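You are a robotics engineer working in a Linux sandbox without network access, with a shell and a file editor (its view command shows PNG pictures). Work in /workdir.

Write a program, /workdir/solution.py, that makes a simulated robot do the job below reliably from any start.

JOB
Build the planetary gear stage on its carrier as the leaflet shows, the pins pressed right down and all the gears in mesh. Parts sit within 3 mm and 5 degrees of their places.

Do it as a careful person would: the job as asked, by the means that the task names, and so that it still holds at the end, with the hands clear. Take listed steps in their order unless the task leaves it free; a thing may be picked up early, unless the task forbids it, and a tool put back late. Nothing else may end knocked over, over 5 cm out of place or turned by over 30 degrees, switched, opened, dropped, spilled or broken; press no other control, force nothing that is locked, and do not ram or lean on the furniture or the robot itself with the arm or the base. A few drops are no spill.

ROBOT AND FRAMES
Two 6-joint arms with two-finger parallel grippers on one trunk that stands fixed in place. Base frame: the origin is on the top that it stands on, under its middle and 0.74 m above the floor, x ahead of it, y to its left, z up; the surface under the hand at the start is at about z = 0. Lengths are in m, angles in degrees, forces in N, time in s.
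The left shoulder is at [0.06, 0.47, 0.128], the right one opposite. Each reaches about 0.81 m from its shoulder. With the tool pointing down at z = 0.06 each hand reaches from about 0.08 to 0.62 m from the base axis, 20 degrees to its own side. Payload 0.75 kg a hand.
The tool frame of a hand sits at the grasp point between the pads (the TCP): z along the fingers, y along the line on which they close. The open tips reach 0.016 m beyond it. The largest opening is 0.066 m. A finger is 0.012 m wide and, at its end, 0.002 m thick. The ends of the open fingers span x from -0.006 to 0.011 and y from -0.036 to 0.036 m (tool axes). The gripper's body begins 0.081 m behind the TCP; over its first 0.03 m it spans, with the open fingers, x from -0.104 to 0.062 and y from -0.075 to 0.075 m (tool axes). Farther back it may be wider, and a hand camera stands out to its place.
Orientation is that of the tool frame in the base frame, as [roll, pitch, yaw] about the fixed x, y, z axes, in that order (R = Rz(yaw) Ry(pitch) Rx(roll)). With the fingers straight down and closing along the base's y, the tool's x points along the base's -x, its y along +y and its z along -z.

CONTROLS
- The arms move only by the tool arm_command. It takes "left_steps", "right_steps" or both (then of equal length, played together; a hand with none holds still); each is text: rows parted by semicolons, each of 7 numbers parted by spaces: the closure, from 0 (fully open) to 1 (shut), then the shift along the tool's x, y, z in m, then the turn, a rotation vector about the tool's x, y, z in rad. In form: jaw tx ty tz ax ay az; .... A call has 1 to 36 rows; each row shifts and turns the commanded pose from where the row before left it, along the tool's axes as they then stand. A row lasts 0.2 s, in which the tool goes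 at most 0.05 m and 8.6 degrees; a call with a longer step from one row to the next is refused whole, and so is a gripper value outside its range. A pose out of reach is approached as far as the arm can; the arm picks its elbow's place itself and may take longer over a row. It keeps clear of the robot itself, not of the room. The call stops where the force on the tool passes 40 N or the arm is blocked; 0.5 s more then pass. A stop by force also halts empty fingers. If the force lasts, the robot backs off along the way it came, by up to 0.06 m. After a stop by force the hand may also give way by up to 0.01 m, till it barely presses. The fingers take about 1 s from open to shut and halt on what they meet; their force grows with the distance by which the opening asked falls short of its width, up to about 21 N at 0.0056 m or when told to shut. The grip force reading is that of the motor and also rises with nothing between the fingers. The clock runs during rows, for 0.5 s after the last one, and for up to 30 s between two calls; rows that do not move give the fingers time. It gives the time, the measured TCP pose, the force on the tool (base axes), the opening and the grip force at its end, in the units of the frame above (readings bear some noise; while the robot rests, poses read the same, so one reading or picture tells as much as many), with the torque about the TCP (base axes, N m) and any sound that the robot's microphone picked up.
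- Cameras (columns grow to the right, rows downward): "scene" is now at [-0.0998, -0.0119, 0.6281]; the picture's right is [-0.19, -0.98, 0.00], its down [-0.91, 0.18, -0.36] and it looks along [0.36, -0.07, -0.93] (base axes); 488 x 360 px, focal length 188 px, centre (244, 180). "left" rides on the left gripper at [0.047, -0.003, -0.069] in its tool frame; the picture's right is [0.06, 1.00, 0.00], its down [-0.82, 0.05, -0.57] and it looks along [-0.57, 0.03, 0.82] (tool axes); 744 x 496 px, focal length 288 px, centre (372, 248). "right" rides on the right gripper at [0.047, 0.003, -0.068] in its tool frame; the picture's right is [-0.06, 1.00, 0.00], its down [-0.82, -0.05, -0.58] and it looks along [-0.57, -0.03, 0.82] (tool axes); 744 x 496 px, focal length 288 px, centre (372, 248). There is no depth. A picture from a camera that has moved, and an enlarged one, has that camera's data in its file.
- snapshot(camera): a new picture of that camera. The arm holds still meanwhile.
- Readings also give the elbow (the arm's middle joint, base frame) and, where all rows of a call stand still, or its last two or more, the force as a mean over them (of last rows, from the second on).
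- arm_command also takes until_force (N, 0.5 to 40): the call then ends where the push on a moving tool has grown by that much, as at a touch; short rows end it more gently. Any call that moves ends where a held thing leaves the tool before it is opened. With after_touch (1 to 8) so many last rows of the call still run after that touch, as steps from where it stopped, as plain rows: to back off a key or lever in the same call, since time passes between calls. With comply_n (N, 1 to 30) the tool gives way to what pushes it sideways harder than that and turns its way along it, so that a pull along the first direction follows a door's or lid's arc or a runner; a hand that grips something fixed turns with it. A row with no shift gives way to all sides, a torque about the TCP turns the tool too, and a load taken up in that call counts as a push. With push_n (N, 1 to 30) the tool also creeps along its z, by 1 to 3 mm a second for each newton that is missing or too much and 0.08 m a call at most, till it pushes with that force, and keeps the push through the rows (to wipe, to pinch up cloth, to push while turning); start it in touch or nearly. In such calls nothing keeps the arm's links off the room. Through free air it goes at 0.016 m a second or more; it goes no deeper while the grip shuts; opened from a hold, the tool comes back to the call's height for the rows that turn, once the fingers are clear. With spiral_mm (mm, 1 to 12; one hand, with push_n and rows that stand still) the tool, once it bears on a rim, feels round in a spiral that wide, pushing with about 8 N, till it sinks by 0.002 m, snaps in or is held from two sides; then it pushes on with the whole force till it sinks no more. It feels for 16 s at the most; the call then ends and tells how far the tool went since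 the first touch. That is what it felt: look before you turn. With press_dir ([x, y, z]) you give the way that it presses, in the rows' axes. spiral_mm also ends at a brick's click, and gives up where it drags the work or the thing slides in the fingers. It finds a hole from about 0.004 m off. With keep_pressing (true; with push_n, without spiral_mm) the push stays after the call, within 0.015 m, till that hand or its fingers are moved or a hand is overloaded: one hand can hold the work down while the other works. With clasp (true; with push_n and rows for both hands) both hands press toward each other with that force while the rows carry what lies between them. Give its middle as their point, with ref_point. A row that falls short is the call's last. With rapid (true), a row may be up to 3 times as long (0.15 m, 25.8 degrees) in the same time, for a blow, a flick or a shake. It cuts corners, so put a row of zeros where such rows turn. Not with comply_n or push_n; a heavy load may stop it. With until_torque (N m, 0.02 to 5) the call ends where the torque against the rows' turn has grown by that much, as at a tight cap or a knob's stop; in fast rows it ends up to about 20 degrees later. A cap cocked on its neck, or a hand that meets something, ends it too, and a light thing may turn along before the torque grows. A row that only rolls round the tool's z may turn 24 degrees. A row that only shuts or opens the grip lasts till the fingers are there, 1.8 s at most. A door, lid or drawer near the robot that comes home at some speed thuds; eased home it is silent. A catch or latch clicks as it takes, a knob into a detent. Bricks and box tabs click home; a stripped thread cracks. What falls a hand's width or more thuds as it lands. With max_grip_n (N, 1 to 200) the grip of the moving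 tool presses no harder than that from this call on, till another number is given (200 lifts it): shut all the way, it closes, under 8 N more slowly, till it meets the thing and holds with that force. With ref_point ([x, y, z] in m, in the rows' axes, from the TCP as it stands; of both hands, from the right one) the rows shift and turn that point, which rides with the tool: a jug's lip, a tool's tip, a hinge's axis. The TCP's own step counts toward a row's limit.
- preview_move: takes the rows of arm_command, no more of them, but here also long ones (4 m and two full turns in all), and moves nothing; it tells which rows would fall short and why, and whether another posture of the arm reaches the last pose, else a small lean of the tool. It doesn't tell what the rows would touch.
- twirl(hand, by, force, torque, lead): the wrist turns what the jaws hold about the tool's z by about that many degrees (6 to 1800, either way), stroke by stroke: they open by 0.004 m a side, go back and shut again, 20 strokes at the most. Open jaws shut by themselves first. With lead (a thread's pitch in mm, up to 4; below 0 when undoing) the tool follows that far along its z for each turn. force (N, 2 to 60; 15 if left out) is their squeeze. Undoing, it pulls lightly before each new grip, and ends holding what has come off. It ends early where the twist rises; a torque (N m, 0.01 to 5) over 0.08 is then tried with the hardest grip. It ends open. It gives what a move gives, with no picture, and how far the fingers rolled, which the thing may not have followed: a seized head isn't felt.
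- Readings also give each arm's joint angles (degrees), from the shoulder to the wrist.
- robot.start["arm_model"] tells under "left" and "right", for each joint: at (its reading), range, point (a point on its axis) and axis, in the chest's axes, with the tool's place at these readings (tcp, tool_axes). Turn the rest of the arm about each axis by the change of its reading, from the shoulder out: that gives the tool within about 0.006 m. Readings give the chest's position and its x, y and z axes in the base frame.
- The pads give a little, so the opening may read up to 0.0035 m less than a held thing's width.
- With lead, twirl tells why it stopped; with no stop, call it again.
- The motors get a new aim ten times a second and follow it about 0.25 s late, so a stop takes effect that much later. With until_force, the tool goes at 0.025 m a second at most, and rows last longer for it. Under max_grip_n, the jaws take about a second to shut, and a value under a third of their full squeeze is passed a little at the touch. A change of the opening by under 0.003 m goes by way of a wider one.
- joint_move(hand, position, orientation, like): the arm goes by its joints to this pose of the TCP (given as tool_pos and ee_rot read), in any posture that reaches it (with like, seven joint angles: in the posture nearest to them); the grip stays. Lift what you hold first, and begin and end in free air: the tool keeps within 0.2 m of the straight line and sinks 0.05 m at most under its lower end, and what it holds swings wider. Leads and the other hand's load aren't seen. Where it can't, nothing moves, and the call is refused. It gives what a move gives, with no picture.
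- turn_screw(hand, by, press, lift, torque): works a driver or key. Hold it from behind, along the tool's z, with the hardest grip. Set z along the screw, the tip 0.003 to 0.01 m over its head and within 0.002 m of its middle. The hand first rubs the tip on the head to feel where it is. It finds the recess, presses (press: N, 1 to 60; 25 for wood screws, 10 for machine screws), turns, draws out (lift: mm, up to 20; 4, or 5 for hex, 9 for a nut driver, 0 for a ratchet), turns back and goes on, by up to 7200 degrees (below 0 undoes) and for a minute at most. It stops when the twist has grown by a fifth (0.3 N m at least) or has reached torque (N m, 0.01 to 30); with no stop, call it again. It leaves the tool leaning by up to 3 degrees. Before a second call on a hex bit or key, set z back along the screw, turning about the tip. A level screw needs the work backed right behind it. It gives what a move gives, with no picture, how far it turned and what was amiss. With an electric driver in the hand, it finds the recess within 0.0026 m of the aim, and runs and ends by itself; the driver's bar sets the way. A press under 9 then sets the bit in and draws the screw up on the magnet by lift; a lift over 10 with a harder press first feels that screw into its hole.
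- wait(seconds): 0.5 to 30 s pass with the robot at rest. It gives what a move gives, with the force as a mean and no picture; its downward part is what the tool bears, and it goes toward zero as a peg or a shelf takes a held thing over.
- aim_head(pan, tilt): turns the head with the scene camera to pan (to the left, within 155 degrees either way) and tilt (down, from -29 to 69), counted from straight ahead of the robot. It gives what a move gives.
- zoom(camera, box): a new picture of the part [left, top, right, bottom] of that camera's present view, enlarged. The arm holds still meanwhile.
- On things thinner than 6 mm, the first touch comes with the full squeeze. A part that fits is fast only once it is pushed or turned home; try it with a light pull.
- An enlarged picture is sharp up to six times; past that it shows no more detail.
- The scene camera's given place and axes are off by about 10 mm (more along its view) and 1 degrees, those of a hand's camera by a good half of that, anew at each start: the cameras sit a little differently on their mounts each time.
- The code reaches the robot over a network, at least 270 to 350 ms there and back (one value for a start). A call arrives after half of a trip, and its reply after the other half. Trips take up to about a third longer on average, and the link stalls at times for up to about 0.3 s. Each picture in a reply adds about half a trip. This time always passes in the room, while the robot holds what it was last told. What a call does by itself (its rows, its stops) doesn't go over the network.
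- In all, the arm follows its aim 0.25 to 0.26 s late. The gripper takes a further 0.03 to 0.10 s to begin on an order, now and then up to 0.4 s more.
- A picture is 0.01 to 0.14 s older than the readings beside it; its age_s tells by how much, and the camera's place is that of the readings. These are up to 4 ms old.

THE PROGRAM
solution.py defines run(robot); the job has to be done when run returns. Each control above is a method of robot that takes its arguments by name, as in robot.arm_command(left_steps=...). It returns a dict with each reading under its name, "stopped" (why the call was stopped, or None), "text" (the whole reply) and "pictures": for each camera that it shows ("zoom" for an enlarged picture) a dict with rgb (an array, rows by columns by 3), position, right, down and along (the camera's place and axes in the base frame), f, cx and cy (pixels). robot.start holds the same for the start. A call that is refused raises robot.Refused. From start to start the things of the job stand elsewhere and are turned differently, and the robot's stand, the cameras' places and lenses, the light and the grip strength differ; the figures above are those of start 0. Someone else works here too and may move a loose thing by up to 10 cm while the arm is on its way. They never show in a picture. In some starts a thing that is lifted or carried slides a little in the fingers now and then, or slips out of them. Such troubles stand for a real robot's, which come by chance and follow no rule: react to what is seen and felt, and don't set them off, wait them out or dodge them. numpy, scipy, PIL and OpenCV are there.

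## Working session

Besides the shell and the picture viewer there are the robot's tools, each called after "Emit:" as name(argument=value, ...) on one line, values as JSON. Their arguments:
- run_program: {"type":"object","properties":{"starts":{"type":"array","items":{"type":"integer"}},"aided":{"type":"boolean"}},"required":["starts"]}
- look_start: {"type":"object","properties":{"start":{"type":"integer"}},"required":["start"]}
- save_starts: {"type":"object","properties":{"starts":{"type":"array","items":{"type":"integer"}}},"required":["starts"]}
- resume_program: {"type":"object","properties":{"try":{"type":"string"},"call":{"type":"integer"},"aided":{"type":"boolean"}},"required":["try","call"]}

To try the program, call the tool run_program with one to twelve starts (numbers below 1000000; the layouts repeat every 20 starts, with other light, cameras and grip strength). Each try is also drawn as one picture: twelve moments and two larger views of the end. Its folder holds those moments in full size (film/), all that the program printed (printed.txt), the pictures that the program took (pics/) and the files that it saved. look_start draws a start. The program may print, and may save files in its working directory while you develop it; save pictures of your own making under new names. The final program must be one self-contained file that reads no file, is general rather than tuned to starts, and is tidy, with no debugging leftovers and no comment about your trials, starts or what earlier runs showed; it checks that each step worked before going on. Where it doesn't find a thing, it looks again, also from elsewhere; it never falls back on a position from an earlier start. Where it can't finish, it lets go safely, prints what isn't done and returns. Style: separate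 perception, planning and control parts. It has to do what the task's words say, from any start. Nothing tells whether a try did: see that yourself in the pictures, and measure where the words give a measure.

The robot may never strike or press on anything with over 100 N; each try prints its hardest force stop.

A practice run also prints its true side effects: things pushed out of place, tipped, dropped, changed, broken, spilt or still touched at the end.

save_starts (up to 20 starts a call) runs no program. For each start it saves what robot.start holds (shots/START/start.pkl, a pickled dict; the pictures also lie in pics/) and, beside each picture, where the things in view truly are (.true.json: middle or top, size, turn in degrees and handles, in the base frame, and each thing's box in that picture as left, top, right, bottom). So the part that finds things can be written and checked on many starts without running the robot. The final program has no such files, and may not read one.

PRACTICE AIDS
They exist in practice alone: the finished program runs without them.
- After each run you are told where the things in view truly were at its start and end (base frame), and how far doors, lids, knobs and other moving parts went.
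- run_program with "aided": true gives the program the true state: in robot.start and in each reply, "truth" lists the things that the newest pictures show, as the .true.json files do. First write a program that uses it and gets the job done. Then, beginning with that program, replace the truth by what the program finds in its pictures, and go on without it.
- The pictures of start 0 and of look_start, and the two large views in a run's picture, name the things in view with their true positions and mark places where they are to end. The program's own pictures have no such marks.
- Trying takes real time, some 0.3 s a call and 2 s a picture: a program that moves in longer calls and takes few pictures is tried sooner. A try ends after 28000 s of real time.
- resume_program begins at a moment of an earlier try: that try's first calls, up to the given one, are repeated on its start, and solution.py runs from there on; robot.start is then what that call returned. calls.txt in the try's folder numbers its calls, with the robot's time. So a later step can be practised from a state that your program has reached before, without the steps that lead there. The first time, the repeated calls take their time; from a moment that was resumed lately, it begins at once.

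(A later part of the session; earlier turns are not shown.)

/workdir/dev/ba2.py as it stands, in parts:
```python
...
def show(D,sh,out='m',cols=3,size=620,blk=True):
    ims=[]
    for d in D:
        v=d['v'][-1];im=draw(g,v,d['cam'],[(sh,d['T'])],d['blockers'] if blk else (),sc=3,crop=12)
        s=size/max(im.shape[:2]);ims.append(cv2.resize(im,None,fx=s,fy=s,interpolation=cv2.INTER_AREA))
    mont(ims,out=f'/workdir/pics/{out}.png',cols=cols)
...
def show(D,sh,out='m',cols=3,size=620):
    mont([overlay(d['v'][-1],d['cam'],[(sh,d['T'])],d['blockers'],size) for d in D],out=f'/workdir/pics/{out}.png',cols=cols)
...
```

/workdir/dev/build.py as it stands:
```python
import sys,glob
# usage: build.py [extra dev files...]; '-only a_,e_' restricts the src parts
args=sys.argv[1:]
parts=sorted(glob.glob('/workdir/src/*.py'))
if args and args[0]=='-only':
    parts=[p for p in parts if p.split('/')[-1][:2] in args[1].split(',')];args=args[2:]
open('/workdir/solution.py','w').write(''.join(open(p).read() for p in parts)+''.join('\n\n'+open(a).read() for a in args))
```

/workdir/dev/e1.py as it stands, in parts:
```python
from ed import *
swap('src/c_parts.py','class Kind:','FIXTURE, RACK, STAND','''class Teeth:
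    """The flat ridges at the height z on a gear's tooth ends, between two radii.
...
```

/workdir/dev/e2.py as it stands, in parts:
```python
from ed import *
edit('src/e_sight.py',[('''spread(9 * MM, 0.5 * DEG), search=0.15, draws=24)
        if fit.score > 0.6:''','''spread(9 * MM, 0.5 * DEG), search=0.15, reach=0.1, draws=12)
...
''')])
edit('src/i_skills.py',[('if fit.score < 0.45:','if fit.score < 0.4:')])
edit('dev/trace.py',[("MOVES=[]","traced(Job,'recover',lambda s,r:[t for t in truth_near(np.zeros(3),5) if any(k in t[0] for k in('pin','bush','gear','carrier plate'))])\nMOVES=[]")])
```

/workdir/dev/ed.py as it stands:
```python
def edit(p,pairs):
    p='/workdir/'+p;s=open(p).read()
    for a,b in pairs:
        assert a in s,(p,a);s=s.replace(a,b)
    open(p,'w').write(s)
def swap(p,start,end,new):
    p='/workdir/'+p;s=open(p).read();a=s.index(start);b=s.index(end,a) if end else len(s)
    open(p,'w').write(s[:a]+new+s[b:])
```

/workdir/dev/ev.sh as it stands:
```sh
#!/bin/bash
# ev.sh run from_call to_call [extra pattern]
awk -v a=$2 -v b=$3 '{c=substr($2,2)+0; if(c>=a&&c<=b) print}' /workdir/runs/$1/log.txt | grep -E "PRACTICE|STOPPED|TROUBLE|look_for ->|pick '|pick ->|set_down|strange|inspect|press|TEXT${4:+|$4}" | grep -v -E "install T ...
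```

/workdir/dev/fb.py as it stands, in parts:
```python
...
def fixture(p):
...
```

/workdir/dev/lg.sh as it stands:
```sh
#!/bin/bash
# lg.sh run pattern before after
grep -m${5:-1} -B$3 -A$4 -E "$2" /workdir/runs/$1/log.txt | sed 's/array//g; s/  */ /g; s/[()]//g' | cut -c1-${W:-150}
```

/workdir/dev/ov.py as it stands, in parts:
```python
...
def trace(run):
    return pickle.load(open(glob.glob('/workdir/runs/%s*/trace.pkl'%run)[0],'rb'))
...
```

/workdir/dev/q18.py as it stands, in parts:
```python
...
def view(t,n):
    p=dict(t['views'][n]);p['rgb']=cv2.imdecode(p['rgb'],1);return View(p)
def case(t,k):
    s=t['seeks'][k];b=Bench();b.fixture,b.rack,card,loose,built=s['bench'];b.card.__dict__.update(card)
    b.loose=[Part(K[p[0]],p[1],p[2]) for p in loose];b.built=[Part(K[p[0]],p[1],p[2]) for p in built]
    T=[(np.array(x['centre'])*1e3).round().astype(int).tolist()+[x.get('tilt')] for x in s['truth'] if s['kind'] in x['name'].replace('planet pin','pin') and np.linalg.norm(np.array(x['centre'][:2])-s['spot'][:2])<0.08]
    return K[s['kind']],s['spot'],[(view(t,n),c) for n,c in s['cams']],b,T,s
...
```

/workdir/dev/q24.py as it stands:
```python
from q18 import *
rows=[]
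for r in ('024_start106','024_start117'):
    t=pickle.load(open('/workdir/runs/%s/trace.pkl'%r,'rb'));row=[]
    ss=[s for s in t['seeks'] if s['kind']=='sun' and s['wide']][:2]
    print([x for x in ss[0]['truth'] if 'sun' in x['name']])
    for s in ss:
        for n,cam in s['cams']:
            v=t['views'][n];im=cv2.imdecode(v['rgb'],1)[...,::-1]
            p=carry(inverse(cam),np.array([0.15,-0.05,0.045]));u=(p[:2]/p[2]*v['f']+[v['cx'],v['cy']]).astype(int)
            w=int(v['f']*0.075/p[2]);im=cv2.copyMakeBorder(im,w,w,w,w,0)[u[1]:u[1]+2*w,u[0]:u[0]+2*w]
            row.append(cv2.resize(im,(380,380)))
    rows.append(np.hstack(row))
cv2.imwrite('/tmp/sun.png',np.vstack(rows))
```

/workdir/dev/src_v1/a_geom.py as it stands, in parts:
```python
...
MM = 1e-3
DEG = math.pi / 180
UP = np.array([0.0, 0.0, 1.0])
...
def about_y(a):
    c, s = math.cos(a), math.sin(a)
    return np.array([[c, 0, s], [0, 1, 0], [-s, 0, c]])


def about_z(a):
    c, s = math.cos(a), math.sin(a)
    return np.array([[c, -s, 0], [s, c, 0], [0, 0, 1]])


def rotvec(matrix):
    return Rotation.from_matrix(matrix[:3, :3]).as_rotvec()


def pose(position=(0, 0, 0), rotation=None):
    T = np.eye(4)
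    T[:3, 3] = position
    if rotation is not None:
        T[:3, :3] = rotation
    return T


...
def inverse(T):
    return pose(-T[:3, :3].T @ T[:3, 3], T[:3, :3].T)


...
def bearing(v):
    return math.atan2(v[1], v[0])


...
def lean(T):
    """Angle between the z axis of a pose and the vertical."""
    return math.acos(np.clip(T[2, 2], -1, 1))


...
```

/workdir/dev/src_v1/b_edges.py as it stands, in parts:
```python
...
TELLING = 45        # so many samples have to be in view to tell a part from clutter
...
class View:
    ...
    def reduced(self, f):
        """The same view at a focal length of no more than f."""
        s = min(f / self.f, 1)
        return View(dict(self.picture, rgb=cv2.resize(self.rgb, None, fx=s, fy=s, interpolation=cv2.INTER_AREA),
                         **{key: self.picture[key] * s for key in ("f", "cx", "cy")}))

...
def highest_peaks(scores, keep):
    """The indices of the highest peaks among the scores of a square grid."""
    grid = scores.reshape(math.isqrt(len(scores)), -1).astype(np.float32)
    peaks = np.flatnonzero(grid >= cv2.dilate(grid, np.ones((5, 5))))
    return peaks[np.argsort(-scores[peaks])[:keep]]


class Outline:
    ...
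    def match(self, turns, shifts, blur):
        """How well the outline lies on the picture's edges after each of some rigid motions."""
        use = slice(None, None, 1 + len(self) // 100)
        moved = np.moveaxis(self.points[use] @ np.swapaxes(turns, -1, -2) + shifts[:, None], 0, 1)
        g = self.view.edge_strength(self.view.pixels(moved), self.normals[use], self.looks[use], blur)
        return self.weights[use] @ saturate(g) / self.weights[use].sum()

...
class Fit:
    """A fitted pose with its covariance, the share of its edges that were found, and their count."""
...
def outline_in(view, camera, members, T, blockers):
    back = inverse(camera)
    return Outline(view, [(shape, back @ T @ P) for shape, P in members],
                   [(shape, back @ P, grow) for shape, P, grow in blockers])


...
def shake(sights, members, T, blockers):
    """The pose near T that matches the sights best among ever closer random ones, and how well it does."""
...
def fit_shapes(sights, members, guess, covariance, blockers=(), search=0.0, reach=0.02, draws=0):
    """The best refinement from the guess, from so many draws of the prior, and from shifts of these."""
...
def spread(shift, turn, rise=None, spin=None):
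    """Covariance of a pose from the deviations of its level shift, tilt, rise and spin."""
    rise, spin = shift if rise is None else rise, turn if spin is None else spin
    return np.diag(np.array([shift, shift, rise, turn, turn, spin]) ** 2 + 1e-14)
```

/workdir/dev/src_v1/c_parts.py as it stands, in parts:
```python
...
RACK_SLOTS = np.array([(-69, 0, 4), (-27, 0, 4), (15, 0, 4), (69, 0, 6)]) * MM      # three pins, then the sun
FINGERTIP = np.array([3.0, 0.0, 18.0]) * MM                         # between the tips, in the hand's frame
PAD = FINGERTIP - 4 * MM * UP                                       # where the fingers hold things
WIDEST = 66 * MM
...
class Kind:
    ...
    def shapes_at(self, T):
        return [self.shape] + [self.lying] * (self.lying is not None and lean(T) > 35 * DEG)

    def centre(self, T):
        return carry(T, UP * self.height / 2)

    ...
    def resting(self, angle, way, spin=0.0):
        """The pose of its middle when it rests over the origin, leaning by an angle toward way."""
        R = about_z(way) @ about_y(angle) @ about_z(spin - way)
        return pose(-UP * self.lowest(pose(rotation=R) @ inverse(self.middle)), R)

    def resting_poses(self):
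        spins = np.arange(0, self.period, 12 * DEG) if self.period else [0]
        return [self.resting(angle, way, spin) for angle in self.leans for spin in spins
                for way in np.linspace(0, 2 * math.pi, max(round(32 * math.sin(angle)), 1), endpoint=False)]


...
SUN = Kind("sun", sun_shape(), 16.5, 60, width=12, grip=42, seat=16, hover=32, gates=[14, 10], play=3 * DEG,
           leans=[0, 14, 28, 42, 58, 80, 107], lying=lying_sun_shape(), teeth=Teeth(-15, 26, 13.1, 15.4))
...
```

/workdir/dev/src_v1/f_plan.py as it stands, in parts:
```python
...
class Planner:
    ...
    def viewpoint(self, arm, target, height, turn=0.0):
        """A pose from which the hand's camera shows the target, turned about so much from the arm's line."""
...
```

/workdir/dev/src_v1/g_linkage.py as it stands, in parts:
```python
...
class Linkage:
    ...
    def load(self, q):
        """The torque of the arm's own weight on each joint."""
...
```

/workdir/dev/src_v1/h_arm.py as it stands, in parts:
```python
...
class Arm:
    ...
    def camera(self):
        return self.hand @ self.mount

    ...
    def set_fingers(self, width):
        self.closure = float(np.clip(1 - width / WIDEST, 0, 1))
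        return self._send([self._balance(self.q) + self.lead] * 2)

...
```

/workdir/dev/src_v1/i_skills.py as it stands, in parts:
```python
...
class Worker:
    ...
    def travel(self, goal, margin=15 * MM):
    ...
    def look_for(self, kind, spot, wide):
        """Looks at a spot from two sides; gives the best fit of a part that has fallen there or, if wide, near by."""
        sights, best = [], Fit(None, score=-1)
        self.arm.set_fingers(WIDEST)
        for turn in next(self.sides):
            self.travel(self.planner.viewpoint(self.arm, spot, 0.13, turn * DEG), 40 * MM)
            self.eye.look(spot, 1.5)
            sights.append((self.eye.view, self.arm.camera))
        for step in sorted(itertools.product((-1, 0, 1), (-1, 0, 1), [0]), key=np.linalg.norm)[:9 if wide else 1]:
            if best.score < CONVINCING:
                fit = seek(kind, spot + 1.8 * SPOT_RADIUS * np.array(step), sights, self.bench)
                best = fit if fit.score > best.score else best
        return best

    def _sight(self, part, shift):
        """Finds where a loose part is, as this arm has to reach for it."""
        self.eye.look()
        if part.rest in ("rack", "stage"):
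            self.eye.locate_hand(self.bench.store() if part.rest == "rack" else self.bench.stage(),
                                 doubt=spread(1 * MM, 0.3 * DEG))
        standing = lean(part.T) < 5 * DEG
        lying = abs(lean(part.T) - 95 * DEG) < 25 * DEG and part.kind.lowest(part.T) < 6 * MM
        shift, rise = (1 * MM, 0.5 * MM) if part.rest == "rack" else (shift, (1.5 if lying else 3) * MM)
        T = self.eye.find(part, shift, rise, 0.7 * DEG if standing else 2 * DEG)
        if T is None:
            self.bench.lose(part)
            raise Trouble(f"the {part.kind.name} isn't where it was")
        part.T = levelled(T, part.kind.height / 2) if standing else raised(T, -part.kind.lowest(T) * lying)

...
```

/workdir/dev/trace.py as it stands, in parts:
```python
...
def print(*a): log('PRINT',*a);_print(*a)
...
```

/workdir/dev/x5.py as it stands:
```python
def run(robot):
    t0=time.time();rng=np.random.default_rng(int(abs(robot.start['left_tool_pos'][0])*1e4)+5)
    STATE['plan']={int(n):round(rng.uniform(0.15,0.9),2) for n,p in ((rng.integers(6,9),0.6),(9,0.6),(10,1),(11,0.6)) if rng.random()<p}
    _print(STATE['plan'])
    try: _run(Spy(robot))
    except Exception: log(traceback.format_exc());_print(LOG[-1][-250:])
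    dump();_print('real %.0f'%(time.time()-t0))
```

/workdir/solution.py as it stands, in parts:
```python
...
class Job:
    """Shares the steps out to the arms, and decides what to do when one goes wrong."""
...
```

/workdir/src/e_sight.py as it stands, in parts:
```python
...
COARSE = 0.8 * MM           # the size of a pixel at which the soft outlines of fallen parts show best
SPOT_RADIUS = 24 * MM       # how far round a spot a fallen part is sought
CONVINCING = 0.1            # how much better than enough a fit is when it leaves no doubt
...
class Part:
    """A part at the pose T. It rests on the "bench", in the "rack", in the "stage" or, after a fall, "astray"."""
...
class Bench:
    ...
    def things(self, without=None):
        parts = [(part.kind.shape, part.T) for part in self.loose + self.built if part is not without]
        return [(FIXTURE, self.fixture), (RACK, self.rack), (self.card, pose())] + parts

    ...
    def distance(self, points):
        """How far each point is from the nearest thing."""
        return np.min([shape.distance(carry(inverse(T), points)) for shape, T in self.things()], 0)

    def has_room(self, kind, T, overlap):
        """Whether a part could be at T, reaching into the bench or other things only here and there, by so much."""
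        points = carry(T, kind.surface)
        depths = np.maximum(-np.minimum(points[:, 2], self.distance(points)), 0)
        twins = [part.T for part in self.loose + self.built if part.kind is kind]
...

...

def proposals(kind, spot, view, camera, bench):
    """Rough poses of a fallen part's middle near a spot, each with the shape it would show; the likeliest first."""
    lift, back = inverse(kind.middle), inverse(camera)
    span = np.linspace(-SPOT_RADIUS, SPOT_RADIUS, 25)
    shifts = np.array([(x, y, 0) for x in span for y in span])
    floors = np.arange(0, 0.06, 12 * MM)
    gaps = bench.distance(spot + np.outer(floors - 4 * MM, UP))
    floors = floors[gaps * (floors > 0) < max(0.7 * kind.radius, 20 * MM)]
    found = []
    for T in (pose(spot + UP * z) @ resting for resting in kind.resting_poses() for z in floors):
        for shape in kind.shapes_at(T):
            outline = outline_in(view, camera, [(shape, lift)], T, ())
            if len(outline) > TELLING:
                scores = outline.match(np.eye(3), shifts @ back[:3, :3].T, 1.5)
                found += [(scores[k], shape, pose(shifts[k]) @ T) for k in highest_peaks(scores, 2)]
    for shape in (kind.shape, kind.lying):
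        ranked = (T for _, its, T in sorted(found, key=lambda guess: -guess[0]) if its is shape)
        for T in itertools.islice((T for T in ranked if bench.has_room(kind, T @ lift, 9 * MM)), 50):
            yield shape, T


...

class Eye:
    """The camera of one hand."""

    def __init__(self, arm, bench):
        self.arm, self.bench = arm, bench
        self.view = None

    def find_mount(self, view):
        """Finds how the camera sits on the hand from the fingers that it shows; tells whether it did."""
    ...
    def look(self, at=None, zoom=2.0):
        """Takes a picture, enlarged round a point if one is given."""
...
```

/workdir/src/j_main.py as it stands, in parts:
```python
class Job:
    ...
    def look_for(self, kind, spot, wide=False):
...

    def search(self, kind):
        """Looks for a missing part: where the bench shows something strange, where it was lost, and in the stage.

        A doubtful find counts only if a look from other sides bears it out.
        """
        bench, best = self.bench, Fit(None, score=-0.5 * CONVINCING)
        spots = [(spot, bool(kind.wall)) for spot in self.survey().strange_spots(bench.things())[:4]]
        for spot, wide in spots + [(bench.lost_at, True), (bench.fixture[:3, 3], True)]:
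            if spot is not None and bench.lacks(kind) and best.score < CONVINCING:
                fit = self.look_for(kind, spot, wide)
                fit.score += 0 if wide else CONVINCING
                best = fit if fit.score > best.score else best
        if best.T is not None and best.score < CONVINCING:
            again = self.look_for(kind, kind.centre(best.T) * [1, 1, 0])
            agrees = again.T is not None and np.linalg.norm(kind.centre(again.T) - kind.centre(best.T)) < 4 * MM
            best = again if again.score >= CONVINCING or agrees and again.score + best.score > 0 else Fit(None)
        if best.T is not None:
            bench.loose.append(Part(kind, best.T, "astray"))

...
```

```bash
cd /workdir/dev; cat > /tmp/e.py <<'EOF'
from ed import *
swap('src/e_sight.py','def proposals(','class Eye:','''def fallen_poses(kind, spot, bench):
    """Rough poses of the middle of a part that has fallen at a spot, each with a shape that it may show."""
    floors = np.arange(0, 0.06, 12 * MM)
    gaps = bench.distance(spot + np.outer(floors - 4 * MM, UP))
    floors = floors[gaps * (floors > 0) < max(0.7 * kind.radius, 20 * MM)]
    poses = [pose(spot + UP * z) @ resting for resting in kind.resting_poses() for z in floors]
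    return [(shape, T) for T in poses for shape in kind.shapes_at(T)]


def wedged_poses(bench):
    """The same for the sun when its teeth are wedged between the planets, like a ball in a socket."""
    return [(SUN.shape, bench.fixture @ pose(UP * z, tipped(angle, way)) @ pose(-SUN_TEETH) @ SUN.middle)
            for z in (42 * MM, 46 * MM) for angle in np.arange(0, 55, 7) * DEG for way in ways_to_lean(angle, 50)]


def proposals(kind, rough, reach, view, camera, bench):
    """The rough poses that suit a view best, once they are shifted by up to reach."""
    lift, back = inverse(kind.middle), inverse(camera)
    span = np.arange(-reach, reach + 1 * MM, 2 * MM)
    shifts = np.array([(x, y, 0) for x in span for y in span])
    found = []
    for shape, T in rough:
        outline = outline_in(view, camera, [(shape, lift)], T, ())
        if len(outline) > TELLING:
            scores = outline.match(np.eye(3), shifts @ back[:3, :3].T, 1.5)
            found += [(scores[k], shape, pose(shifts[k]) @ T) for k in highest_peaks(scores, 2)]
    for shape in (kind.shape, kind.lying):
        ranked = (T for _, its, T in sorted(found, key=lambda guess: -guess[0]) if its is shape)
        for T in itertools.islice((T for T in ranked if bench.has_room(kind, T @ lift, 9 * MM)), 50):
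            yield shape, T


def seek(kind, rough, reach, sights, bench):
    """The best fit of a part within reach of some rough poses; its score is by how much it is better than enough."""
    spot = rough[0][1][:3, 3] * [1, 1, 0]
    sights = [(view.reduced(np.linalg.norm(camera[:3, 3] - spot) / COARSE), camera) for view, camera in sights]
    hiding, lift = [(solid, T, -3 * MM) for solid, T in bench.things()], inverse(kind.middle)
    guesses = [(shape, *shake(sights, [(shape, lift)], T, hiding))
               for sight in sights for shape, T in proposals(kind, rough, reach, *sight, bench)]
    best = Fit(None, score=-1)
    for shape, T, _ in sorted(guesses, key=lambda guess: guess[0].enough - guess[2])[:12]:
        fit = fit_shapes(sights, [(shape, lift)], T, spread(4 * MM, 6 * DEG, 6 * MM), hiding, reach=0.02, draws=2)
        if fit.score - shape.enough > best.score and fit.count > TELLING and bench.has_room(kind, fit.T @ lift, 4 * MM):
            best = Fit(fit.T @ lift, fit.covariance, fit.score - shape.enough, fit.count)
    return best


def seek_around(kind, spot, wide, sights, bench):
    """The best fit of a part that has fallen at a spot or, if wide, near by: on the bench or on other things."""
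    if kind is SUN and np.linalg.norm(spot - bench.fixture[:3, 3]) < 2 * SPOT_RADIUS:
        fit = seek(SUN, wedged_poses(bench), 4 * MM, sights, bench)
        fit.score += 0.5 * CONVINCING       # so few poses seldom match by chance
        if fit.score > 0:
            return fit
    best = Fit(None, score=-1)
    for step in sorted(itertools.product((-1, 0, 1), (-1, 0, 1), [0]), key=np.linalg.norm)[:9 if wide else 1]:
        if best.score < CONVINCING:
            rough = fallen_poses(kind, spot + 1.8 * SPOT_RADIUS * np.array(step), bench)
            best = max(best, seek(kind, rough, SPOT_RADIUS, sights, bench), key=lambda fit: fit.score)
    return best


''')
edit('src/a_geom.py',[('''def rotvec(matrix):''','''def tipped(angle, way):
    """The rotation that makes the z axis lean by an angle toward a bearing."""
    return about_z(way) @ about_y(angle) @ about_z(-way)


def ways_to_lean(angle, count):
    """Bearings that are evenly spread for a lean: count of them for a right angle, one for no lean."""
    return np.linspace(0, 2 * math.pi, max(round(count * math.sin(angle)), 1), endpoint=False)


def rotvec(matrix):''')])
edit('src/c_parts.py',[('''        R = about_z(way) @ about_y(angle) @ about_z(spin - way)
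''','''        R = tipped(angle, way) @ about_z(spin)
'''),('''        return [self.resting(angle, way, spin) for angle in self.leans for spin in spins
                for way in np.linspace(0, 2 * math.pi, max(round(32 * math.sin(angle)), 1), endpoint=False)]
''','''        return [self.resting(angle, way, spin) for angle in self.leans for spin in spins
                for way in ways_to_lean(angle, 32)]
'''),('''FINGERTIP = np''','''SUN_TEETH = 19 * MM * UP                                            # their middle, in the sun's frame
FINGERTIP = np''')])
swap('src/i_skills.py','        sights, best = [], Fit(None, score=-1)','    def _sight(','''        sights = []
        self.arm.set_fingers(WIDEST)
        for turn in next(self.sides):
            self.travel(self.planner.viewpoint(self.arm, spot, 0.13, turn * DEG), 40 * MM)
            self.eye.look(spot, 1.5)
            sights.append((self.eye.view, self.arm.camera))
        return seek_around(kind, spot, wide, sights, self.bench)

''')
edit('src/i_skills.py',[('''        standing = lean(part.T) < 5 * DEG
''','''        standing = lean(part.T) < min(5 * DEG, 2 * MM / part.kind.radius)
''')])
edit('src/j_main.py',[('''    def search(self, kind):''','''    def examine(self, part):
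        """Looks closely at a part that the head camera shows where a hand has missed it: it may not lie flat."""
        self.bench.loose.remove(part)
        fit = self.look_for(part.kind, part.T[:3, 3])
        self.bench.loose.append(Part(part.kind, fit.T, "astray") if fit.score > 0 else part)

    def search(self, kind):'''),
('''        for spot, wide in spots + [(bench.lost_at''','''        for part in [part for part in bench.loose if part.kind is kind and part.rest == "bench"]:
            if bench.lost_at is not None and np.linalg.norm(part.T[:3, 3] - bench.lost_at) < 10 * MM:
                self.examine(part)
        for spot, wide in spots + [(bench.lost_at''')])
EOF
PYTHONPATH=. python3 /tmp/e.py; cd ..; awk 'length>120' src/*.py
cd dev; cat > q28.py <<'EOF'
from q18 import *
cv2.setNumThreads(1)
for r in sys.argv[1:]:
  t=pickle.load(open('/workdir/runs/%s/trace.pkl'%r,'rb'))
  ks=[k for k,s in enumerate(t['seeks']) if s['kind']=='sun' and np.linalg.norm(s['spot'][:2]-s['bench'][0][:2,3])<0.045][:8]
  for k in ks:
    kind,spot,S,b,T,s=case(t,k);t0=time.time()
    f=seek(SUN,wedged_poses(b),4*MM,S,b)
    print(r[2:],k,'%.2f'%(f.score+0.05),'' if f.T is None else (SUN.centre(f.T)*1e3).round(),'' if f.T is None else round(lean(f.T)/DEG),T,'%.0fs'%(time.time()-t0),flush=True)
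EOF
python3 q28.py 024_start106 021_start100 021_start103 & python3 q28.py 024_start117 021_start118 021_start106 > /tmp/b.txt; wait; cat /tmp/b.txt
```

```text
4_start106 5 0.03 [145. -45.  51.] 44 [[145, -44, 50, 44]] 3s
4_start106 6 0.05 [145. -44.  50.] 45 [[145, -44, 50, 44]] 3s
4_start106 7 -0.03 [143. -44.  49.] 58 [[145, -44, 50, 44]] 3s
4_start106 8 0.12 [145. -44.  50.] 45 [[145, -44, 50, 44]] 3s
4_start106 9 0.02 [144. -44.  51.] 45 [[145, -44, 50, 44]] 3s
4_start106 10 0.04 [146. -43.  46.] 48 [[145, -44, 50, 44]] 3s
4_start106 11 0.04 [145. -43.  51.] 41 [[145, -44, 50, 44]] 3s
4_start106 12 0.04 [145. -44.  50.] 42 [[145, -44, 50, 44]] 3s
1_start100 10 -0.05 [149. -42.  43.] 52 [[165, -84, 53, 32]] 3s
1_start100 11 -0.03 [161. -52.  44.] 55 [[165, -84, 53, 32]] 3s
1_start100 12 -0.07 [138. -51.  53.] 35 [[165, -84, 53, 32]] 3s
1_start100 13 -0.12 [154. -60.  63.] 31 [[165, -84, 53, 32]] 3s
1_start100 14 -0.05 [148. -44.  53.] 20 [[165, -84, 53, 32]] 3s
1_start100 15 -0.01 [159. -54.  59.] 55 [[165, -84, 53, 32]] 3s
1_start100 16 -0.03 [155. -49.  60.] 28 [[164, -84, 53, 32]] 3s
1_start103 6 -0.04 [149. -46.  53.] 34 [] 3s
1_start103 8 -0.02 [148. -53.  58.] 41 [] 3s
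1_start103 10 -0.01 [146. -46.  44.] 53 [] 3s
1_start103 12 -0.04 [143. -36.  47.] 49 [] 3s
1_start103 14 -0.04 [148. -54.  58.] 42 [] 3s
1_start103 16 -0.02 [143. -34.  47.] 50 [] 3s
1_start103 18 0.00 [148. -53.  64.] 27 [] 3s
4_start117 1 0.15 [152. -48.  55.] 24 [[152, -47, 55, 23]] 3s
4_start117 2 0.12 [151. -48.  55.] 25 [[152, -47, 55, 23]] 3s
4_start117 3 0.16 [152. -48.  55.] 25 [[152, -47, 55, 23]] 3s
4_start117 4 0.19 [151. -48.  55.] 25 [[152, -47, 55, 23]] 3s
4_start117 5 0.15 [152. -48.  54.] 25 [[152, -47, 55, 23]] 3s
4_start117 6 0.14 [152. -48.  55.] 25 [[152, -47, 55, 23]] 3s
4_start117 7 0.15 [151. -48.  55.] 25 [[152, -47, 55, 23]] 3s
4_start117 8 0.16 [152. -48.  55.] 24 [[152, -47, 55, 23]] 3s
1_start118 2 0.03 [145. -47.  54.] 24 [[145, -45, 52, 39]] 3s
1_start118 3 -0.03 [147. -46.  48.] 46 [[145, -45, 52, 39]] 3s
1_start118 4 0.06 [145. -46.  50.] 35 [[145, -45, 52, 39]] 3s
1_start118 5 0.04 [144. -46.  54.] 24 [[145, -45, 52, 39]] 3s
1_start118 6 0.01 [145. -46.  51.] 36 [[145, -45, 52, 39]] 3s
1_start118 7 0.06 [145. -46.  50.] 36 [[145, -45, 52, 39]] 3s
1_start118 8 0.03 [145. -47.  50.] 39 [[145, -45, 52, 39]] 3s
1_start118 9 0.00 [145. -47.  52.] 39 [[145, -45, 52, 39]] 3s
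1_start106 6 0.27 [146. -51.  53.] 31 [[147, -51, 54, 29]] 3s
1_start106 7 0.33 [146. -51.  54.] 29 [[147, -51, 54, 29]] 3s
1_start106 8 0.22 [146. -51.  54.] 29 [[147, -51, 54, 29]] 3s
1_start106 9 0.28 [146. -51.  54.] 30 [[147, -51, 54, 29]] 3s
1_start106 10 0.32 [146. -51.  54.] 29 [[147, -51, 54, 29]] 3s
1_start106 11 0.26 [146. -51.  54.] 29 [[147, -51, 54, 29]] 3s
1_start106 12 0.28 [146. -50.  54.] 31 [[147, -51, 54, 29]] 3s
1_start106 13 0.30 [146. -51.  54.] 29 [[147, -51, 54, 29]] 3s
```

```bash
cd /workdir/dev; cat > /tmp/e.py <<'EOF'
from ed import *
edit('src/e_sight.py',[('bench.has_room(kind, T @ lift, 9 * MM)), 50):','bench.has_room(kind, T @ lift, 9 * MM)), 2 * len(span)):')])
EOF
PYTHONPATH=. python3 /tmp/e.py; awk 'length>120' ../src/*.py
python3 q28.py 024_start106 021_start100 021_start103 & python3 q28.py 021_start118 > /tmp/b.txt; wait; cat /tmp/b.txt
cd ..; python3 dev/build.py dev/trace.py dev/x3.py dev/x5.py
```

```text
4_start106 5 0.03 [145. -45.  51.] 44 [[145, -44, 50, 44]] 2s
4_start106 6 0.07 [144. -44.  51.] 41 [[145, -44, 50, 44]] 2s
4_start106 7 -0.02 [147. -41.  47.] 55 [[145, -44, 50, 44]] 2s
4_start106 8 0.12 [145. -44.  50.] 45 [[145, -44, 50, 44]] 2s
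4_start106 9 0.05 [145. -44.  50.] 41 [[145, -44, 50, 44]] 2s
4_start106 10 0.04 [146. -43.  46.] 48 [[145, -44, 50, 44]] 2s
4_start106 11 0.05 [145. -45.  49.] 45 [[145, -44, 50, 44]] 2s
4_start106 12 0.03 [144. -44.  50.] 41 [[145, -44, 50, 44]] 2s
1_start100 10 -0.04 [154. -50.  56.] 50 [[165, -84, 53, 32]] 2s
1_start100 11 -0.03 [156. -57.  48.] 55 [[165, -84, 53, 32]] 2s
1_start100 12 -0.04 [142. -34.  48.] 48 [[165, -84, 53, 32]] 2s
1_start100 13 -0.06 [154. -50.  56.] 49 [[165, -84, 53, 32]] 2s
1_start100 14 -0.05 [142. -43.  58.] 41 [[165, -84, 53, 32]] 2s
1_start100 15 -0.03 [143. -35.  48.] 47 [[165, -84, 53, 32]] 2s
1_start100 16 -0.03 [155. -49.  60.] 28 [[164, -84, 53, 32]] 2s
1_start103 6 -0.05 [148. -45.  50.] 38 [] 2s
1_start103 8 -0.04 [149. -50.  58.] 38 [] 2s
1_start103 10 -0.01 [146. -46.  44.] 53 [] 2s
1_start103 12 -0.04 [165. -46.  49.] 49 [] 2s
1_start103 14 -0.05 [145. -46.  48.] 50 [] 2s
1_start103 16 -0.03 [143. -35.  48.] 51 [] 2s
1_start103 18 -0.04 [148. -51.  62.] 7 [] 2s
1_start118 2 0.05 [145. -47.  54.] 24 [[145, -45, 52, 39]] 2s
1_start118 3 -0.02 [143. -47.  54.] 21 [[145, -45, 52, 39]] 2s
1_start118 4 0.06 [145. -46.  51.] 39 [[145, -45, 52, 39]] 2s
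1_start118 5 0.03 [144. -47.  49.] 38 [[145, -45, 52, 39]] 2s
1_start118 6 -0.01 [146. -46.  49.] 45 [[145, -45, 52, 39]] 2s
1_start118 7 0.06 [145. -46.  50.] 36 [[145, -45, 52, 39]] 2s
1_start118 8 -0.02 [146. -46.  51.] 39 [[145, -45, 52, 39]] 2s
1_start118 9 0.00 [145. -47.  52.] 39 [[145, -45, 52, 39]] 2s
```

```bash
cd /workdir; cat > dev/x6.py <<'EOF'
# practice only: cut a hopeless step short
_install=Job.install;TRIES={}
def _in(s,kind,home):
    n=len(s.bench.built);TRIES[n]=TRIES.get(n,0)+1
    if TRIES[n]>5: raise RuntimeError('practice cut')
    return _install(s,kind,home)
Job.install=_in
EOF
python3 dev/build.py dev/trace.py dev/x3.py dev/x5.py dev/x6.py; python3 -c "import ast;ast.parse(open('solution.py').read())"
```

```text
(no output)
```

Emit:
run_program(starts=[106,117,118,121], aided=true)

```text
start 106: the program ran to its end; ended at 1238 s after 494 calls; force stops 0; side effects: none; picture: runs/025_start106/film.png
truly, at the start (base frame, m): flanged bronze bush middle [0.052, 0.11, 0.008], turned -105.0 degrees; planet gear middle [0.019, -0.111, 0.007], turned -72.0 degrees; flanged bronze bush middle [-0.007, 0.098, 0.008], turned -121.0 degrees; planet gear middle [0.075, -0.203, 0.007], turned -118.0 degrees; flanged bronze bush middle [-0.029, 0.256, 0.008], turned -95.0 degrees; planet gear middle [-0.028, -0.265, 0.007], turned -42.0 degrees; sun gear shaft middle [0.215, -0.389, 0.036], turned -90.0 degrees; carrier plate middle [0.207, 0.299, 0.01], turned -59.0 degrees; ring gear middle [0.203, 0.105, 0.007], turned -57.0 degrees; planet pin middle [0.215, -0.251, 0.024], turned -90.0 degrees; planet pin middle [0.215, -0.293, 0.024], turned -90.0 degrees; planet pin middle [0.215, -0.335, 0.024], turned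 -90.0 degrees; steel parts dish middle [0.495, 0.43, 0.021], turned -90.0 degrees; paint brush middle [0.515, -0.51, 0.008], turned -76.0 degrees
truly, at the end (base frame, m): planet gear middle [0.133, -0.079, 0.035], turned -55.0 degrees; flanged bronze bush middle [0.133, -0.079, 0.034], turned -161.0 degrees; planet gear middle [0.133, -0.021, 0.035], turned -135.0 degrees; planet gear middle [0.183, -0.049, 0.035], turned -95.0 degrees; sun gear shaft middle [0.15, -0.05, 0.046], turned 55.0 degrees; carrier plate middle [0.158, -0.05, 0.053], turned -90.0 degrees; ring gear middle [0.15, -0.049, 0.035], turned -2.0 degrees; planet pin middle [0.133, -0.079, 0.034], turned -67.0 degrees; planet pin middle [0.133, -0.021, 0.034], turned -61.0 degrees; planet pin middle [0.183, -0.05, 0.035], turned -60.0 degrees; steel parts dish middle [0.495, 0.43, 0.021], turned -90.0 degrees; paint brush middle [0.515, -0.51, 0.008], turned -76.0 degrees
{9: 0.83, 10: 0.89, 11: 0.76}
Trying again: the planet isn't where it was.
Trying again: the left arm was stopped on its way.
Trying again: the right arm was stopped on its way.
Trying again: the left arm was stopped on its way.
The gear stage is built.
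real 1742

start 117: the program ran to its end; ended at 1250 s after 432 calls; force stops 0; side effects: none; picture: runs/025_start117/film.png
truly, at the start (base frame, m): flanged bronze bush middle [0.098, 0.135, 0.008], turned -112.0 degrees; planet gear middle [0.18, -0.157, 0.007], turned -102.0 degrees; flanged bronze bush middle [0.149, 0.249, 0.008], turned -54.0 degrees; planet gear middle [0.046, -0.249, 0.007], turned -107.0 degrees; flanged bronze bush middle [0.082, 0.3, 0.008], turned -72.0 degrees; planet gear middle [0.143, -0.256, 0.007], turned -108.0 degrees; sun gear shaft middle [0.215, -0.389, 0.036], turned -90.0 degrees; carrier plate middle [0.271, 0.308, 0.01], turned -32.0 degrees; ring gear middle [0.218, 0.122, 0.007], turned -98.0 degrees; planet pin middle [0.215, -0.251, 0.024], turned -90.0 degrees; planet pin middle [0.215, -0.293, 0.024], turned -90.0 degrees; planet pin middle [0.215, -0.335, 0.024], turned -90.0 degrees; steel parts dish middle [0.495, 0.43, 0.021], turned -90.0 degrees; gear stage leaflet middle [0.455, -0.012, 0.133], turned -105.0 degrees
truly, at the end (base frame, m): flanged bronze bush middle [0.133, -0.078, 0.034], turned -138.0 degrees; planet gear middle [0.133, -0.078, 0.035], turned -74.0 degrees; flanged bronze bush middle [0.134, -0.021, 0.034], turned -71.0 degrees; planet gear middle [0.183, -0.049, 0.035], turned -133.0 degrees; flanged bronze bush middle [0.183, -0.05, 0.034], turned -63.0 degrees; planet gear middle [0.134, -0.021, 0.035], turned -114.0 degrees; sun gear shaft middle [0.145, -0.041, 0.05], turned -35.0 degrees; carrier plate middle [0.271, 0.308, 0.01], turned -32.0 degrees; ring gear middle [0.15, -0.049, 0.035], turned -79.0 degrees; planet pin middle [0.133,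 -0.078, 0.034], turned -67.0 degrees; planet pin middle [0.133, -0.021, 0.034], turned -59.0 degrees; planet pin middle [0.183, -0.05, 0.034], turned -60.0 degrees; steel parts dish middle [0.495, 0.43, 0.021], turned -90.0 degrees; paint brush middle [0.515, -0.51, 0.008], turned -76.0 degrees
{8: 0.75, 9: 0.38, 10: 0.88, 11: 0.89}
Trying again: the right arm was stopped on its way.
Trying again: the left arm was stopped on its way.
Trying again: the right arm was stopped on its way.
Trying again: no loose sun is found.
Trying again: no loose sun is found.
Trying again: no loose sun is found.
Trying again: no loose sun is found.
ep
    return self.install(kind, home)
           ~~~~~~~~~~~~^^^^^^^^^^^^
  File "solution.py", line 2224, in _in
    if TRIES[n]>5: raise RuntimeError('practice cut')
                   ^^^^^^^^^^^^^^^^^^^^^^^^^^^^^^^^^^
RuntimeError: practice cut

real 2655

start 118: the program ran to its end; ended at 1040 s after 449 calls; force stops 0; side effects: none; picture: runs/025_start118/film.png
truly, at the start (base frame, m): flanged bronze bush middle [0.116, 0.098, 0.008], turned -62.0 degrees; planet gear middle [0.041, -0.223, 0.007], turned -79.0 degrees; flanged bronze bush middle [0.151, 0.25, 0.008], turned -75.0 degrees; planet gear middle [0.086, -0.29, 0.007], turned -121.0 degrees; flanged bronze bush middle [0.038, 0.145, 0.008], turned -64.0 degrees; planet gear middle [0.154, -0.34, 0.007], turned -69.0 degrees; sun gear shaft middle [0.215, -0.389, 0.036], turned -90.0 degrees; carrier plate middle [0.295, 0.271, 0.01], turned -98.0 degrees; ring gear middle [0.244, 0.105, 0.007], turned -74.0 degrees; planet pin middle [0.215, -0.251, 0.024], turned -90.0 degrees; planet pin middle [0.215, -0.293, 0.024], turned -90.0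 degrees; planet pin middle [0.215, -0.335, 0.024], turned -90.0 degrees; steel parts dish middle [0.495, 0.43, 0.021], turned -90.0 degrees; paint brush middle [0.515, -0.51, 0.008], turned -76.0 degrees; gear stage leaflet middle [0.476, -0.069, 0.133], turned -81.0 degrees
truly, at the end (base frame, m): planet gear middle [0.133, -0.021, 0.035], turned -86.0 degrees; planet gear middle [0.183, -0.05, 0.035], turned -124.0 degrees; planet gear middle [0.133, -0.078, 0.035], turned -46.0 degrees; sun gear shaft middle [0.15, -0.05, 0.046], turned -53.0 degrees; carrier plate middle [0.146, -0.057, 0.053], turned 150.0 degrees; ring gear middle [0.15, -0.049, 0.035], turned -13.0 degrees; planet pin middle [0.133, -0.079, 0.034], turned -63.0 degrees; planet pin middle [0.133, -0.021, 0.034], turned -60.0 degrees; planet pin middle [0.183, -0.05, 0.035], turned -60.0 degrees; steel parts dish middle [0.495, 0.43, 0.021], turned -90.0 degrees; paint brush middle [0.515, -0.51, 0.008], turned -76.0 degrees
{8: 0.75, 9: 0.38, 10: 0.88, 11: 0.89}
Trying again: the right arm was stopped on its way.
Trying again: the left arm was stopped on its way.
Trying again: the ring isn't where it was.
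Trying again: the right arm was stopped on its way.
Trying again: the left arm was stopped on its way.
The gear stage is built.
real 1696

start 121: the program ran to its end; ended at 1001 s after 429 calls; force stops 0; side effects: none; picture: runs/025_start121/film.png
truly, at the start (base frame, m): flanged bronze bush middle [0.014, 0.125, 0.008], turned -90.0 degrees; planet gear middle [0.013, -0.097, 0.007], turned -74.0 degrees; flanged bronze bush middle [-0.035, 0.134, 0.008], turned -53.0 degrees; planet gear middle [0.155, -0.215, 0.007], turned -91.0 degrees; flanged bronze bush middle [0.02, 0.169, 0.008], turned -110.0 degrees; planet gear middle [0.09, -0.25, 0.007], turned -43.0 degrees; sun gear shaft middle [0.215, -0.389, 0.036], turned -90.0 degrees; carrier plate middle [0.219, 0.238, 0.01], turned -95.0 degrees; ring gear middle [0.227, 0.1, 0.007], turned -101.0 degrees; planet pin middle [0.215, -0.251, 0.024], turned -90.0 degrees; planet pin middle [0.215, -0.293, 0.024], turned -90.0 degrees; planet pin middle [0.215, -0.335, 0.024], turned -90.0 degrees; gear stage leaflet middle [0.455, 0.001, 0.133], turned -96.0 degrees; paint brush middle [0.515, -0.51, 0.008], turned -76.0 degrees
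truly, at the end (base frame, m): planet gear middle [0.133, -0.079, 0.035], turned 49.0 degrees; planet gear middle [0.134, -0.021, 0.035], turned -90.0 degrees; planet gear middle [0.183, -0.05, 0.035], turned -51.0 degrees; sun gear shaft middle [0.15, -0.05, 0.046], turned -119.0 degrees; carrier plate middle [0.158, -0.05, 0.053], turned -90.0 degrees; ring gear middle [0.15, -0.05, 0.035], turned -78.0 degrees; planet pin middle [0.133, -0.079, 0.034], turned -68.0 degrees; planet pin middle [0.133, -0.021, 0.035], turned -61.0 degrees; planet pin middle [0.183, -0.05, 0.034], turned -59.0 degrees; steel parts dish middle [0.495, 0.43, 0.021], turned -90.0 degrees; paint brush middle [0.515, -0.51, 0.008], turned -76.0 degrees
{8: 0.49, 9: 0.56, 10: 0.38}
Trying again: the right arm was stopped on its way.
Trying again: the left arm was stopped on its way.
Trying again: the right arm was stopped on its way.
The gear stage is built.
real 1303
```

```bash
cd /workdir; awk '/PRACTICE DROP .?sun/{f=1} f' runs/025_start117/log.txt | grep -E "look_for|strange" | head -14 | sed 's/array//g; s/  */ /g; s/[()]//g; s/flanged bronze //g; s/planet pin/pin/g' | cut -c1-110; W=150 dev/lg.sh 025_start106 "planet isn't where" 5 10;  W=130 dev/ev.sh 025_start106 330 500 | head -24; cd dev; python3 q28.py 025_start117; sed -i "s/('024_start106','024_start117')/sys.argv[1:]/" q24.py; python3 q24.py 025_start117
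```

```text
 734.7 c339 p97 strange_spots -> []
 734.7 c339 p97 look_for 'sun', [148.15, -48.68, 0. ], True
 755.9 c344 p99 look_for -> '0.00', [136.25, -71.04, 61.71], 'lean 104', ['bush', [0.133, -0.078, 0.034], 0, [
 755.9 c344 p99 look_for 'sun', [149.46, -50.03, 0. ], True
 797.5 c349 p101 look_for -> '0.07', [144.36, -42.25, 50.69], 'lean 62', ['bush', [0.134, -0.021, 0.034], 0, [
 797.5 c349 p101 look_for 'sun', [144.36, -42.25, 0. ], False
 810.1 c354 p103 look_for -> '-0.09', [170.84, -63.71, 75.4 ], 'lean 13', ['planet gear', [0.183, -0.049, 0.03
 840.6 c364 p110 strange_spots -> []
 840.6 c364 p110 look_for 'sun', [148.15, -48.68, 0. ], True
 861.4 c369 p112 look_for -> '-0.05', [126.53, -59.5 , 48.2 ], 'lean 106', ['bush', [0.133, -0.078, 0.034], 0,
 861.4 c369 p112 look_for 'sun', [149.46, -50.03, 0. ], True
 902.4 c374 p114 look_for -> '0.01', [126.65, -38.97, 42.35], 'lean 88', ['bush', [0.134, -0.021, 0.034], 0, [
 902.4 c374 p114 look_for 'sun', [126.65, -38.97, 0. ], False
 941.4 c379 p116 look_for -> '-0.08', [150.35, -47.91, 78.56], 'lean 36', ['sun gear shaft', [0.145, -0.041, 0
 370.9 c171 p47 pick 'right', 'planet', [ -28.32, -264.18, 0. ], 'tilt 0'
 372.5 c172 p47 set_fingers -> 58.5 -> 58.7
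 382.2 c174 p47 travel -> 'right', [-0.21, 2.84, 1.78, 0.37, 0.37, 0. ], 'q', [114., -16., 136., 2., 58., -4.]
 382.2 c175 p48 fit#250 v44 planet 0.68 n128 [-1.56 0.99 -0.74 -0.02 -0.01 -0. ]
 384.8 c177 p49 fit#251 v45 planet 0.05 n127 [-1.13 0.01 0.96 0.03 0.06 0. ]
 384.8 c177 p49 pick TROUBLE the planet isn't where it was
 384.8 c177 p49 install TROUBLE the planet isn't where it was
 384.8 c177 p49 PRINT Trying again: the planet isn't where it was.
 384.8 c177 p49 install 'planet', [182.59, -49.94, 28. ]
 391.1 c178 p49 travel -> 'right', [ 0.13, -0.49, -1.19, -0.02, 0.11, -0.05], 'q', [116., -8., 79., 1., 106., 2.]
 402.3 c188 p56 fit#252 v47 stand 0.89 n116 [0.83 5.08 7.13 0.59 0.28 0.18]
 402.3 c188 p56 survey -> ['sun', [214.0, -388.0], 'ring', [202.0, 105.0], 'plate', [198.0, 294.0], 'planet', [74.0, -203.0], 'planet', [18.0, -111.0]
 402.3 c188 p56 strange_spots -> []
 402.3 c188 p56 pick 'right', 'planet', [ -44.48, -337.4 , 0. ], 'tilt 0'
 409.3 c189 p56 set_fingers -> 58.5 -> 58.7
 420.0 c191 p56 travel -> 'right', [ 1.45, 1.85, 0.77, 0.23, 0.53, -0.35], 'q', [129., -28., 146., 2., 60., 3.]
c332 p95 pick -> [ 0.04 0. 0.54 -0.16 -0.05 0.07]
c359 p101 inspect -> True, [-0.03, -0.39, -0.56, 0.4 , 0.1 , 0. ]
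c371 p103 pick -> [ 0.48 0. -0.39 0.14 0.02 0.26]
c371 p103 PRACTICE DROP sun 0.89
c372 p103 STOPPED practice drop: the held thing left the tool
c372 p103 travel TROUBLE the right arm was stopped on its way
c386 p110 strange_spots -> []
c391 p112 look_for -> '0.20', [145.24, -47.66, 53.92], 'lean 30', ['sun gear shaft', [0.146, -0.047, 0.054], 30, [0.018, 0.09], 'r
c401 p114 pick -> [ 0.2 0. -0.82 0.23 0.07 0.11]
c426 p119 inspect -> True, [ 0.04, 0.17, -0.85, -0.21, 0.51, -0. ]
c436 p121 pick -> [ 0.13 0. -0.24 -0.11 -0.13 -0.18]
c436 p121 PRACTICE DROP plate 0.76
c438 p121 STOPPED practice drop: the held thing left the tool
c438 p121 travel TROUBLE the left arm was stopped on its way
c452 p128 strange_spots -> [[0.226, -0.003], [0.174, 0.026]]
c457 p130 look_for -> '-0.17', [208.33, -3.94, 45.44], 'lean 55', ['carrier plate', [0.188, -0.009, 0.052], 1, [0.041, 0.063]]
c465 p132 look_for -> '0.17', [179.51, -8.82, 51.56], 'lean 0', ['carrier plate', [0.188, -0.009, 0.052], 1, [0.041, 0.063]]
c476 p134 pick -> [ 0.57 0. -0.37 0.1 -0.35 0.01]
c492 p137 inspect -> True, [ 0.08, 0.28, -1.41, 0.31, -0.41, 0.4 ]
5_start117 1 -0.04 [155. -46.  53.] 27 [[145, -41, 50, 59]] 2s
5_start117 2 0.07 [144. -42.  51.] 62 [[145, -41, 50, 59]] 2s
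5_start117 3 -0.01 [150. -44.  56.] 30 [[145, -41, 50, 59]] 2s
5_start117 4 -0.02 [146. -41.  59.] 56 [[145, -41, 50, 59]] 2s
5_start117 5 -0.03 [145. -38.  55.] 42 [[145, -41, 50, 59]] 2s
5_start117 6 -0.01 [163. -50.  48.] 43 [[145, -41, 50, 59]] 2s
5_start117 7 -0.02 [155. -58.  54.] 38 [[145, -41, 50, 59]] 2s
5_start117 8 -0.00 [149. -46.  58.] 52 [[145, -41, 50, 59]] 2s
[{'name': 'sun gear shaft', 'centre': [0.145, -0.041, 0.05], 'size': [0.033, 0.033, 0.06], 'yaw': -35.0, 'tilt': 59, 'foot_top_z': [0.017, 0.083]}]
```

View /tmp/sun.png

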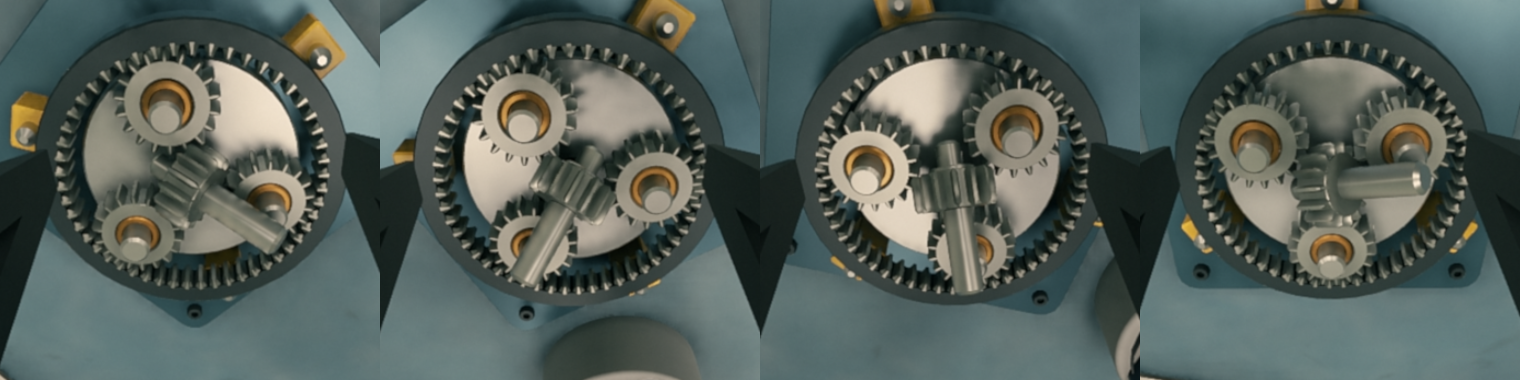

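```bash
cd /workdir/dev; sed -i 's/for angle in np.arange(0, 55, 7) \* DEG for way in ways_to_lean/for angle in np.arange(0, 65, 7) * DEG for way in ways_to_lean/' ../src/e_sight.py; python3 q28.py 025_start117 021_start100 021_start103 & python3 q28.py 021_start118 024_start106 > /tmp/b.txt; wait; cat /tmp/b.txt
```

```text
5_start117 1 -0.01 [144. -43.  52.] 58 [[145, -41, 50, 59]] 2s
5_start117 2 0.07 [144. -42.  51.] 62 [[145, -41, 50, 59]] 2s
5_start117 3 -0.03 [146. -40.  53.] 67 [[145, -41, 50, 59]] 2s
5_start117 4 0.05 [144. -42.  52.] 61 [[145, -41, 50, 59]] 2s
5_start117 5 0.09 [145. -42.  51.] 62 [[145, -41, 50, 59]] 2s
5_start117 6 -0.01 [138. -42.  48.] 69 [[145, -41, 50, 59]] 2s
5_start117 7 -0.04 [154. -55.  52.] 59 [[145, -41, 50, 59]] 2s
5_start117 8 -0.02 [151. -40.  52.] 49 [[145, -41, 50, 59]] 2s
1_start100 10 -0.05 [149. -43.  44.] 52 [[165, -84, 53, 32]] 2s
1_start100 11 -0.03 [157. -57.  46.] 66 [[165, -84, 53, 32]] 2s
1_start100 12 -0.05 [162. -54.  53.] 59 [[165, -84, 53, 32]] 2s
1_start100 13 -0.05 [156. -58.  44.] 61 [[165, -84, 53, 32]] 2s
1_start100 14 -0.04 [158. -60.  55.] 59 [[165, -84, 53, 32]] 2s
1_start100 15 -0.02 [162. -54.  53.] 59 [[165, -84, 53, 32]] 2s
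1_start100 16 -0.04 [155. -49.  60.] 28 [[164, -84, 53, 32]] 2s
1_start103 6 -0.07 [162. -53.  51.] 61 [] 2s
1_start103 8 -0.04 [149. -50.  58.] 38 [] 2s
1_start103 10 -0.05 [151. -43.  49.] 30 [] 2s
1_start103 12 -0.04 [165. -46.  49.] 49 [] 2s
1_start103 14 -0.06 [152. -48.  56.] 31 [] 2s
1_start103 16 -0.03 [143. -35.  48.] 51 [] 2s
1_start103 18 -0.05 [149. -39.  52.] 66 [] 2s
1_start118 2 0.05 [145. -47.  54.] 24 [[145, -45, 52, 39]] 2s
1_start118 3 -0.02 [143. -47.  54.] 21 [[145, -45, 52, 39]] 2s
1_start118 4 0.06 [145. -46.  51.] 39 [[145, -45, 52, 39]] 2s
1_start118 5 0.03 [144. -47.  49.] 38 [[145, -45, 52, 39]] 2s
1_start118 6 -0.01 [146. -46.  49.] 45 [[145, -45, 52, 39]] 2s
1_start118 7 0.06 [145. -46.  50.] 36 [[145, -45, 52, 39]] 2s
1_start118 8 -0.02 [146. -46.  51.] 39 [[145, -45, 52, 39]] 2s
1_start118 9 0.00 [145. -47.  52.] 39 [[145, -45, 52, 39]] 2s
4_start106 5 0.02 [144. -46.  51.] 43 [[145, -44, 50, 44]] 2s
4_start106 6 0.07 [144. -44.  51.] 41 [[145, -44, 50, 44]] 2s
4_start106 7 -0.02 [160. -40.  60.] 69 [[145, -44, 50, 44]] 2s
4_start106 8 0.12 [145. -44.  50.] 45 [[145, -44, 50, 44]] 2s
4_start106 9 0.05 [145. -44.  50.] 41 [[145, -44, 50, 44]] 2s
4_start106 10 0.04 [146. -43.  46.] 48 [[145, -44, 50, 44]] 2s
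4_start106 11 0.03 [145. -43.  50.] 41 [[145, -44, 50, 44]] 2s
4_start106 12 0.03 [144. -44.  50.] 41 [[145, -44, 50, 44]] 2s
```

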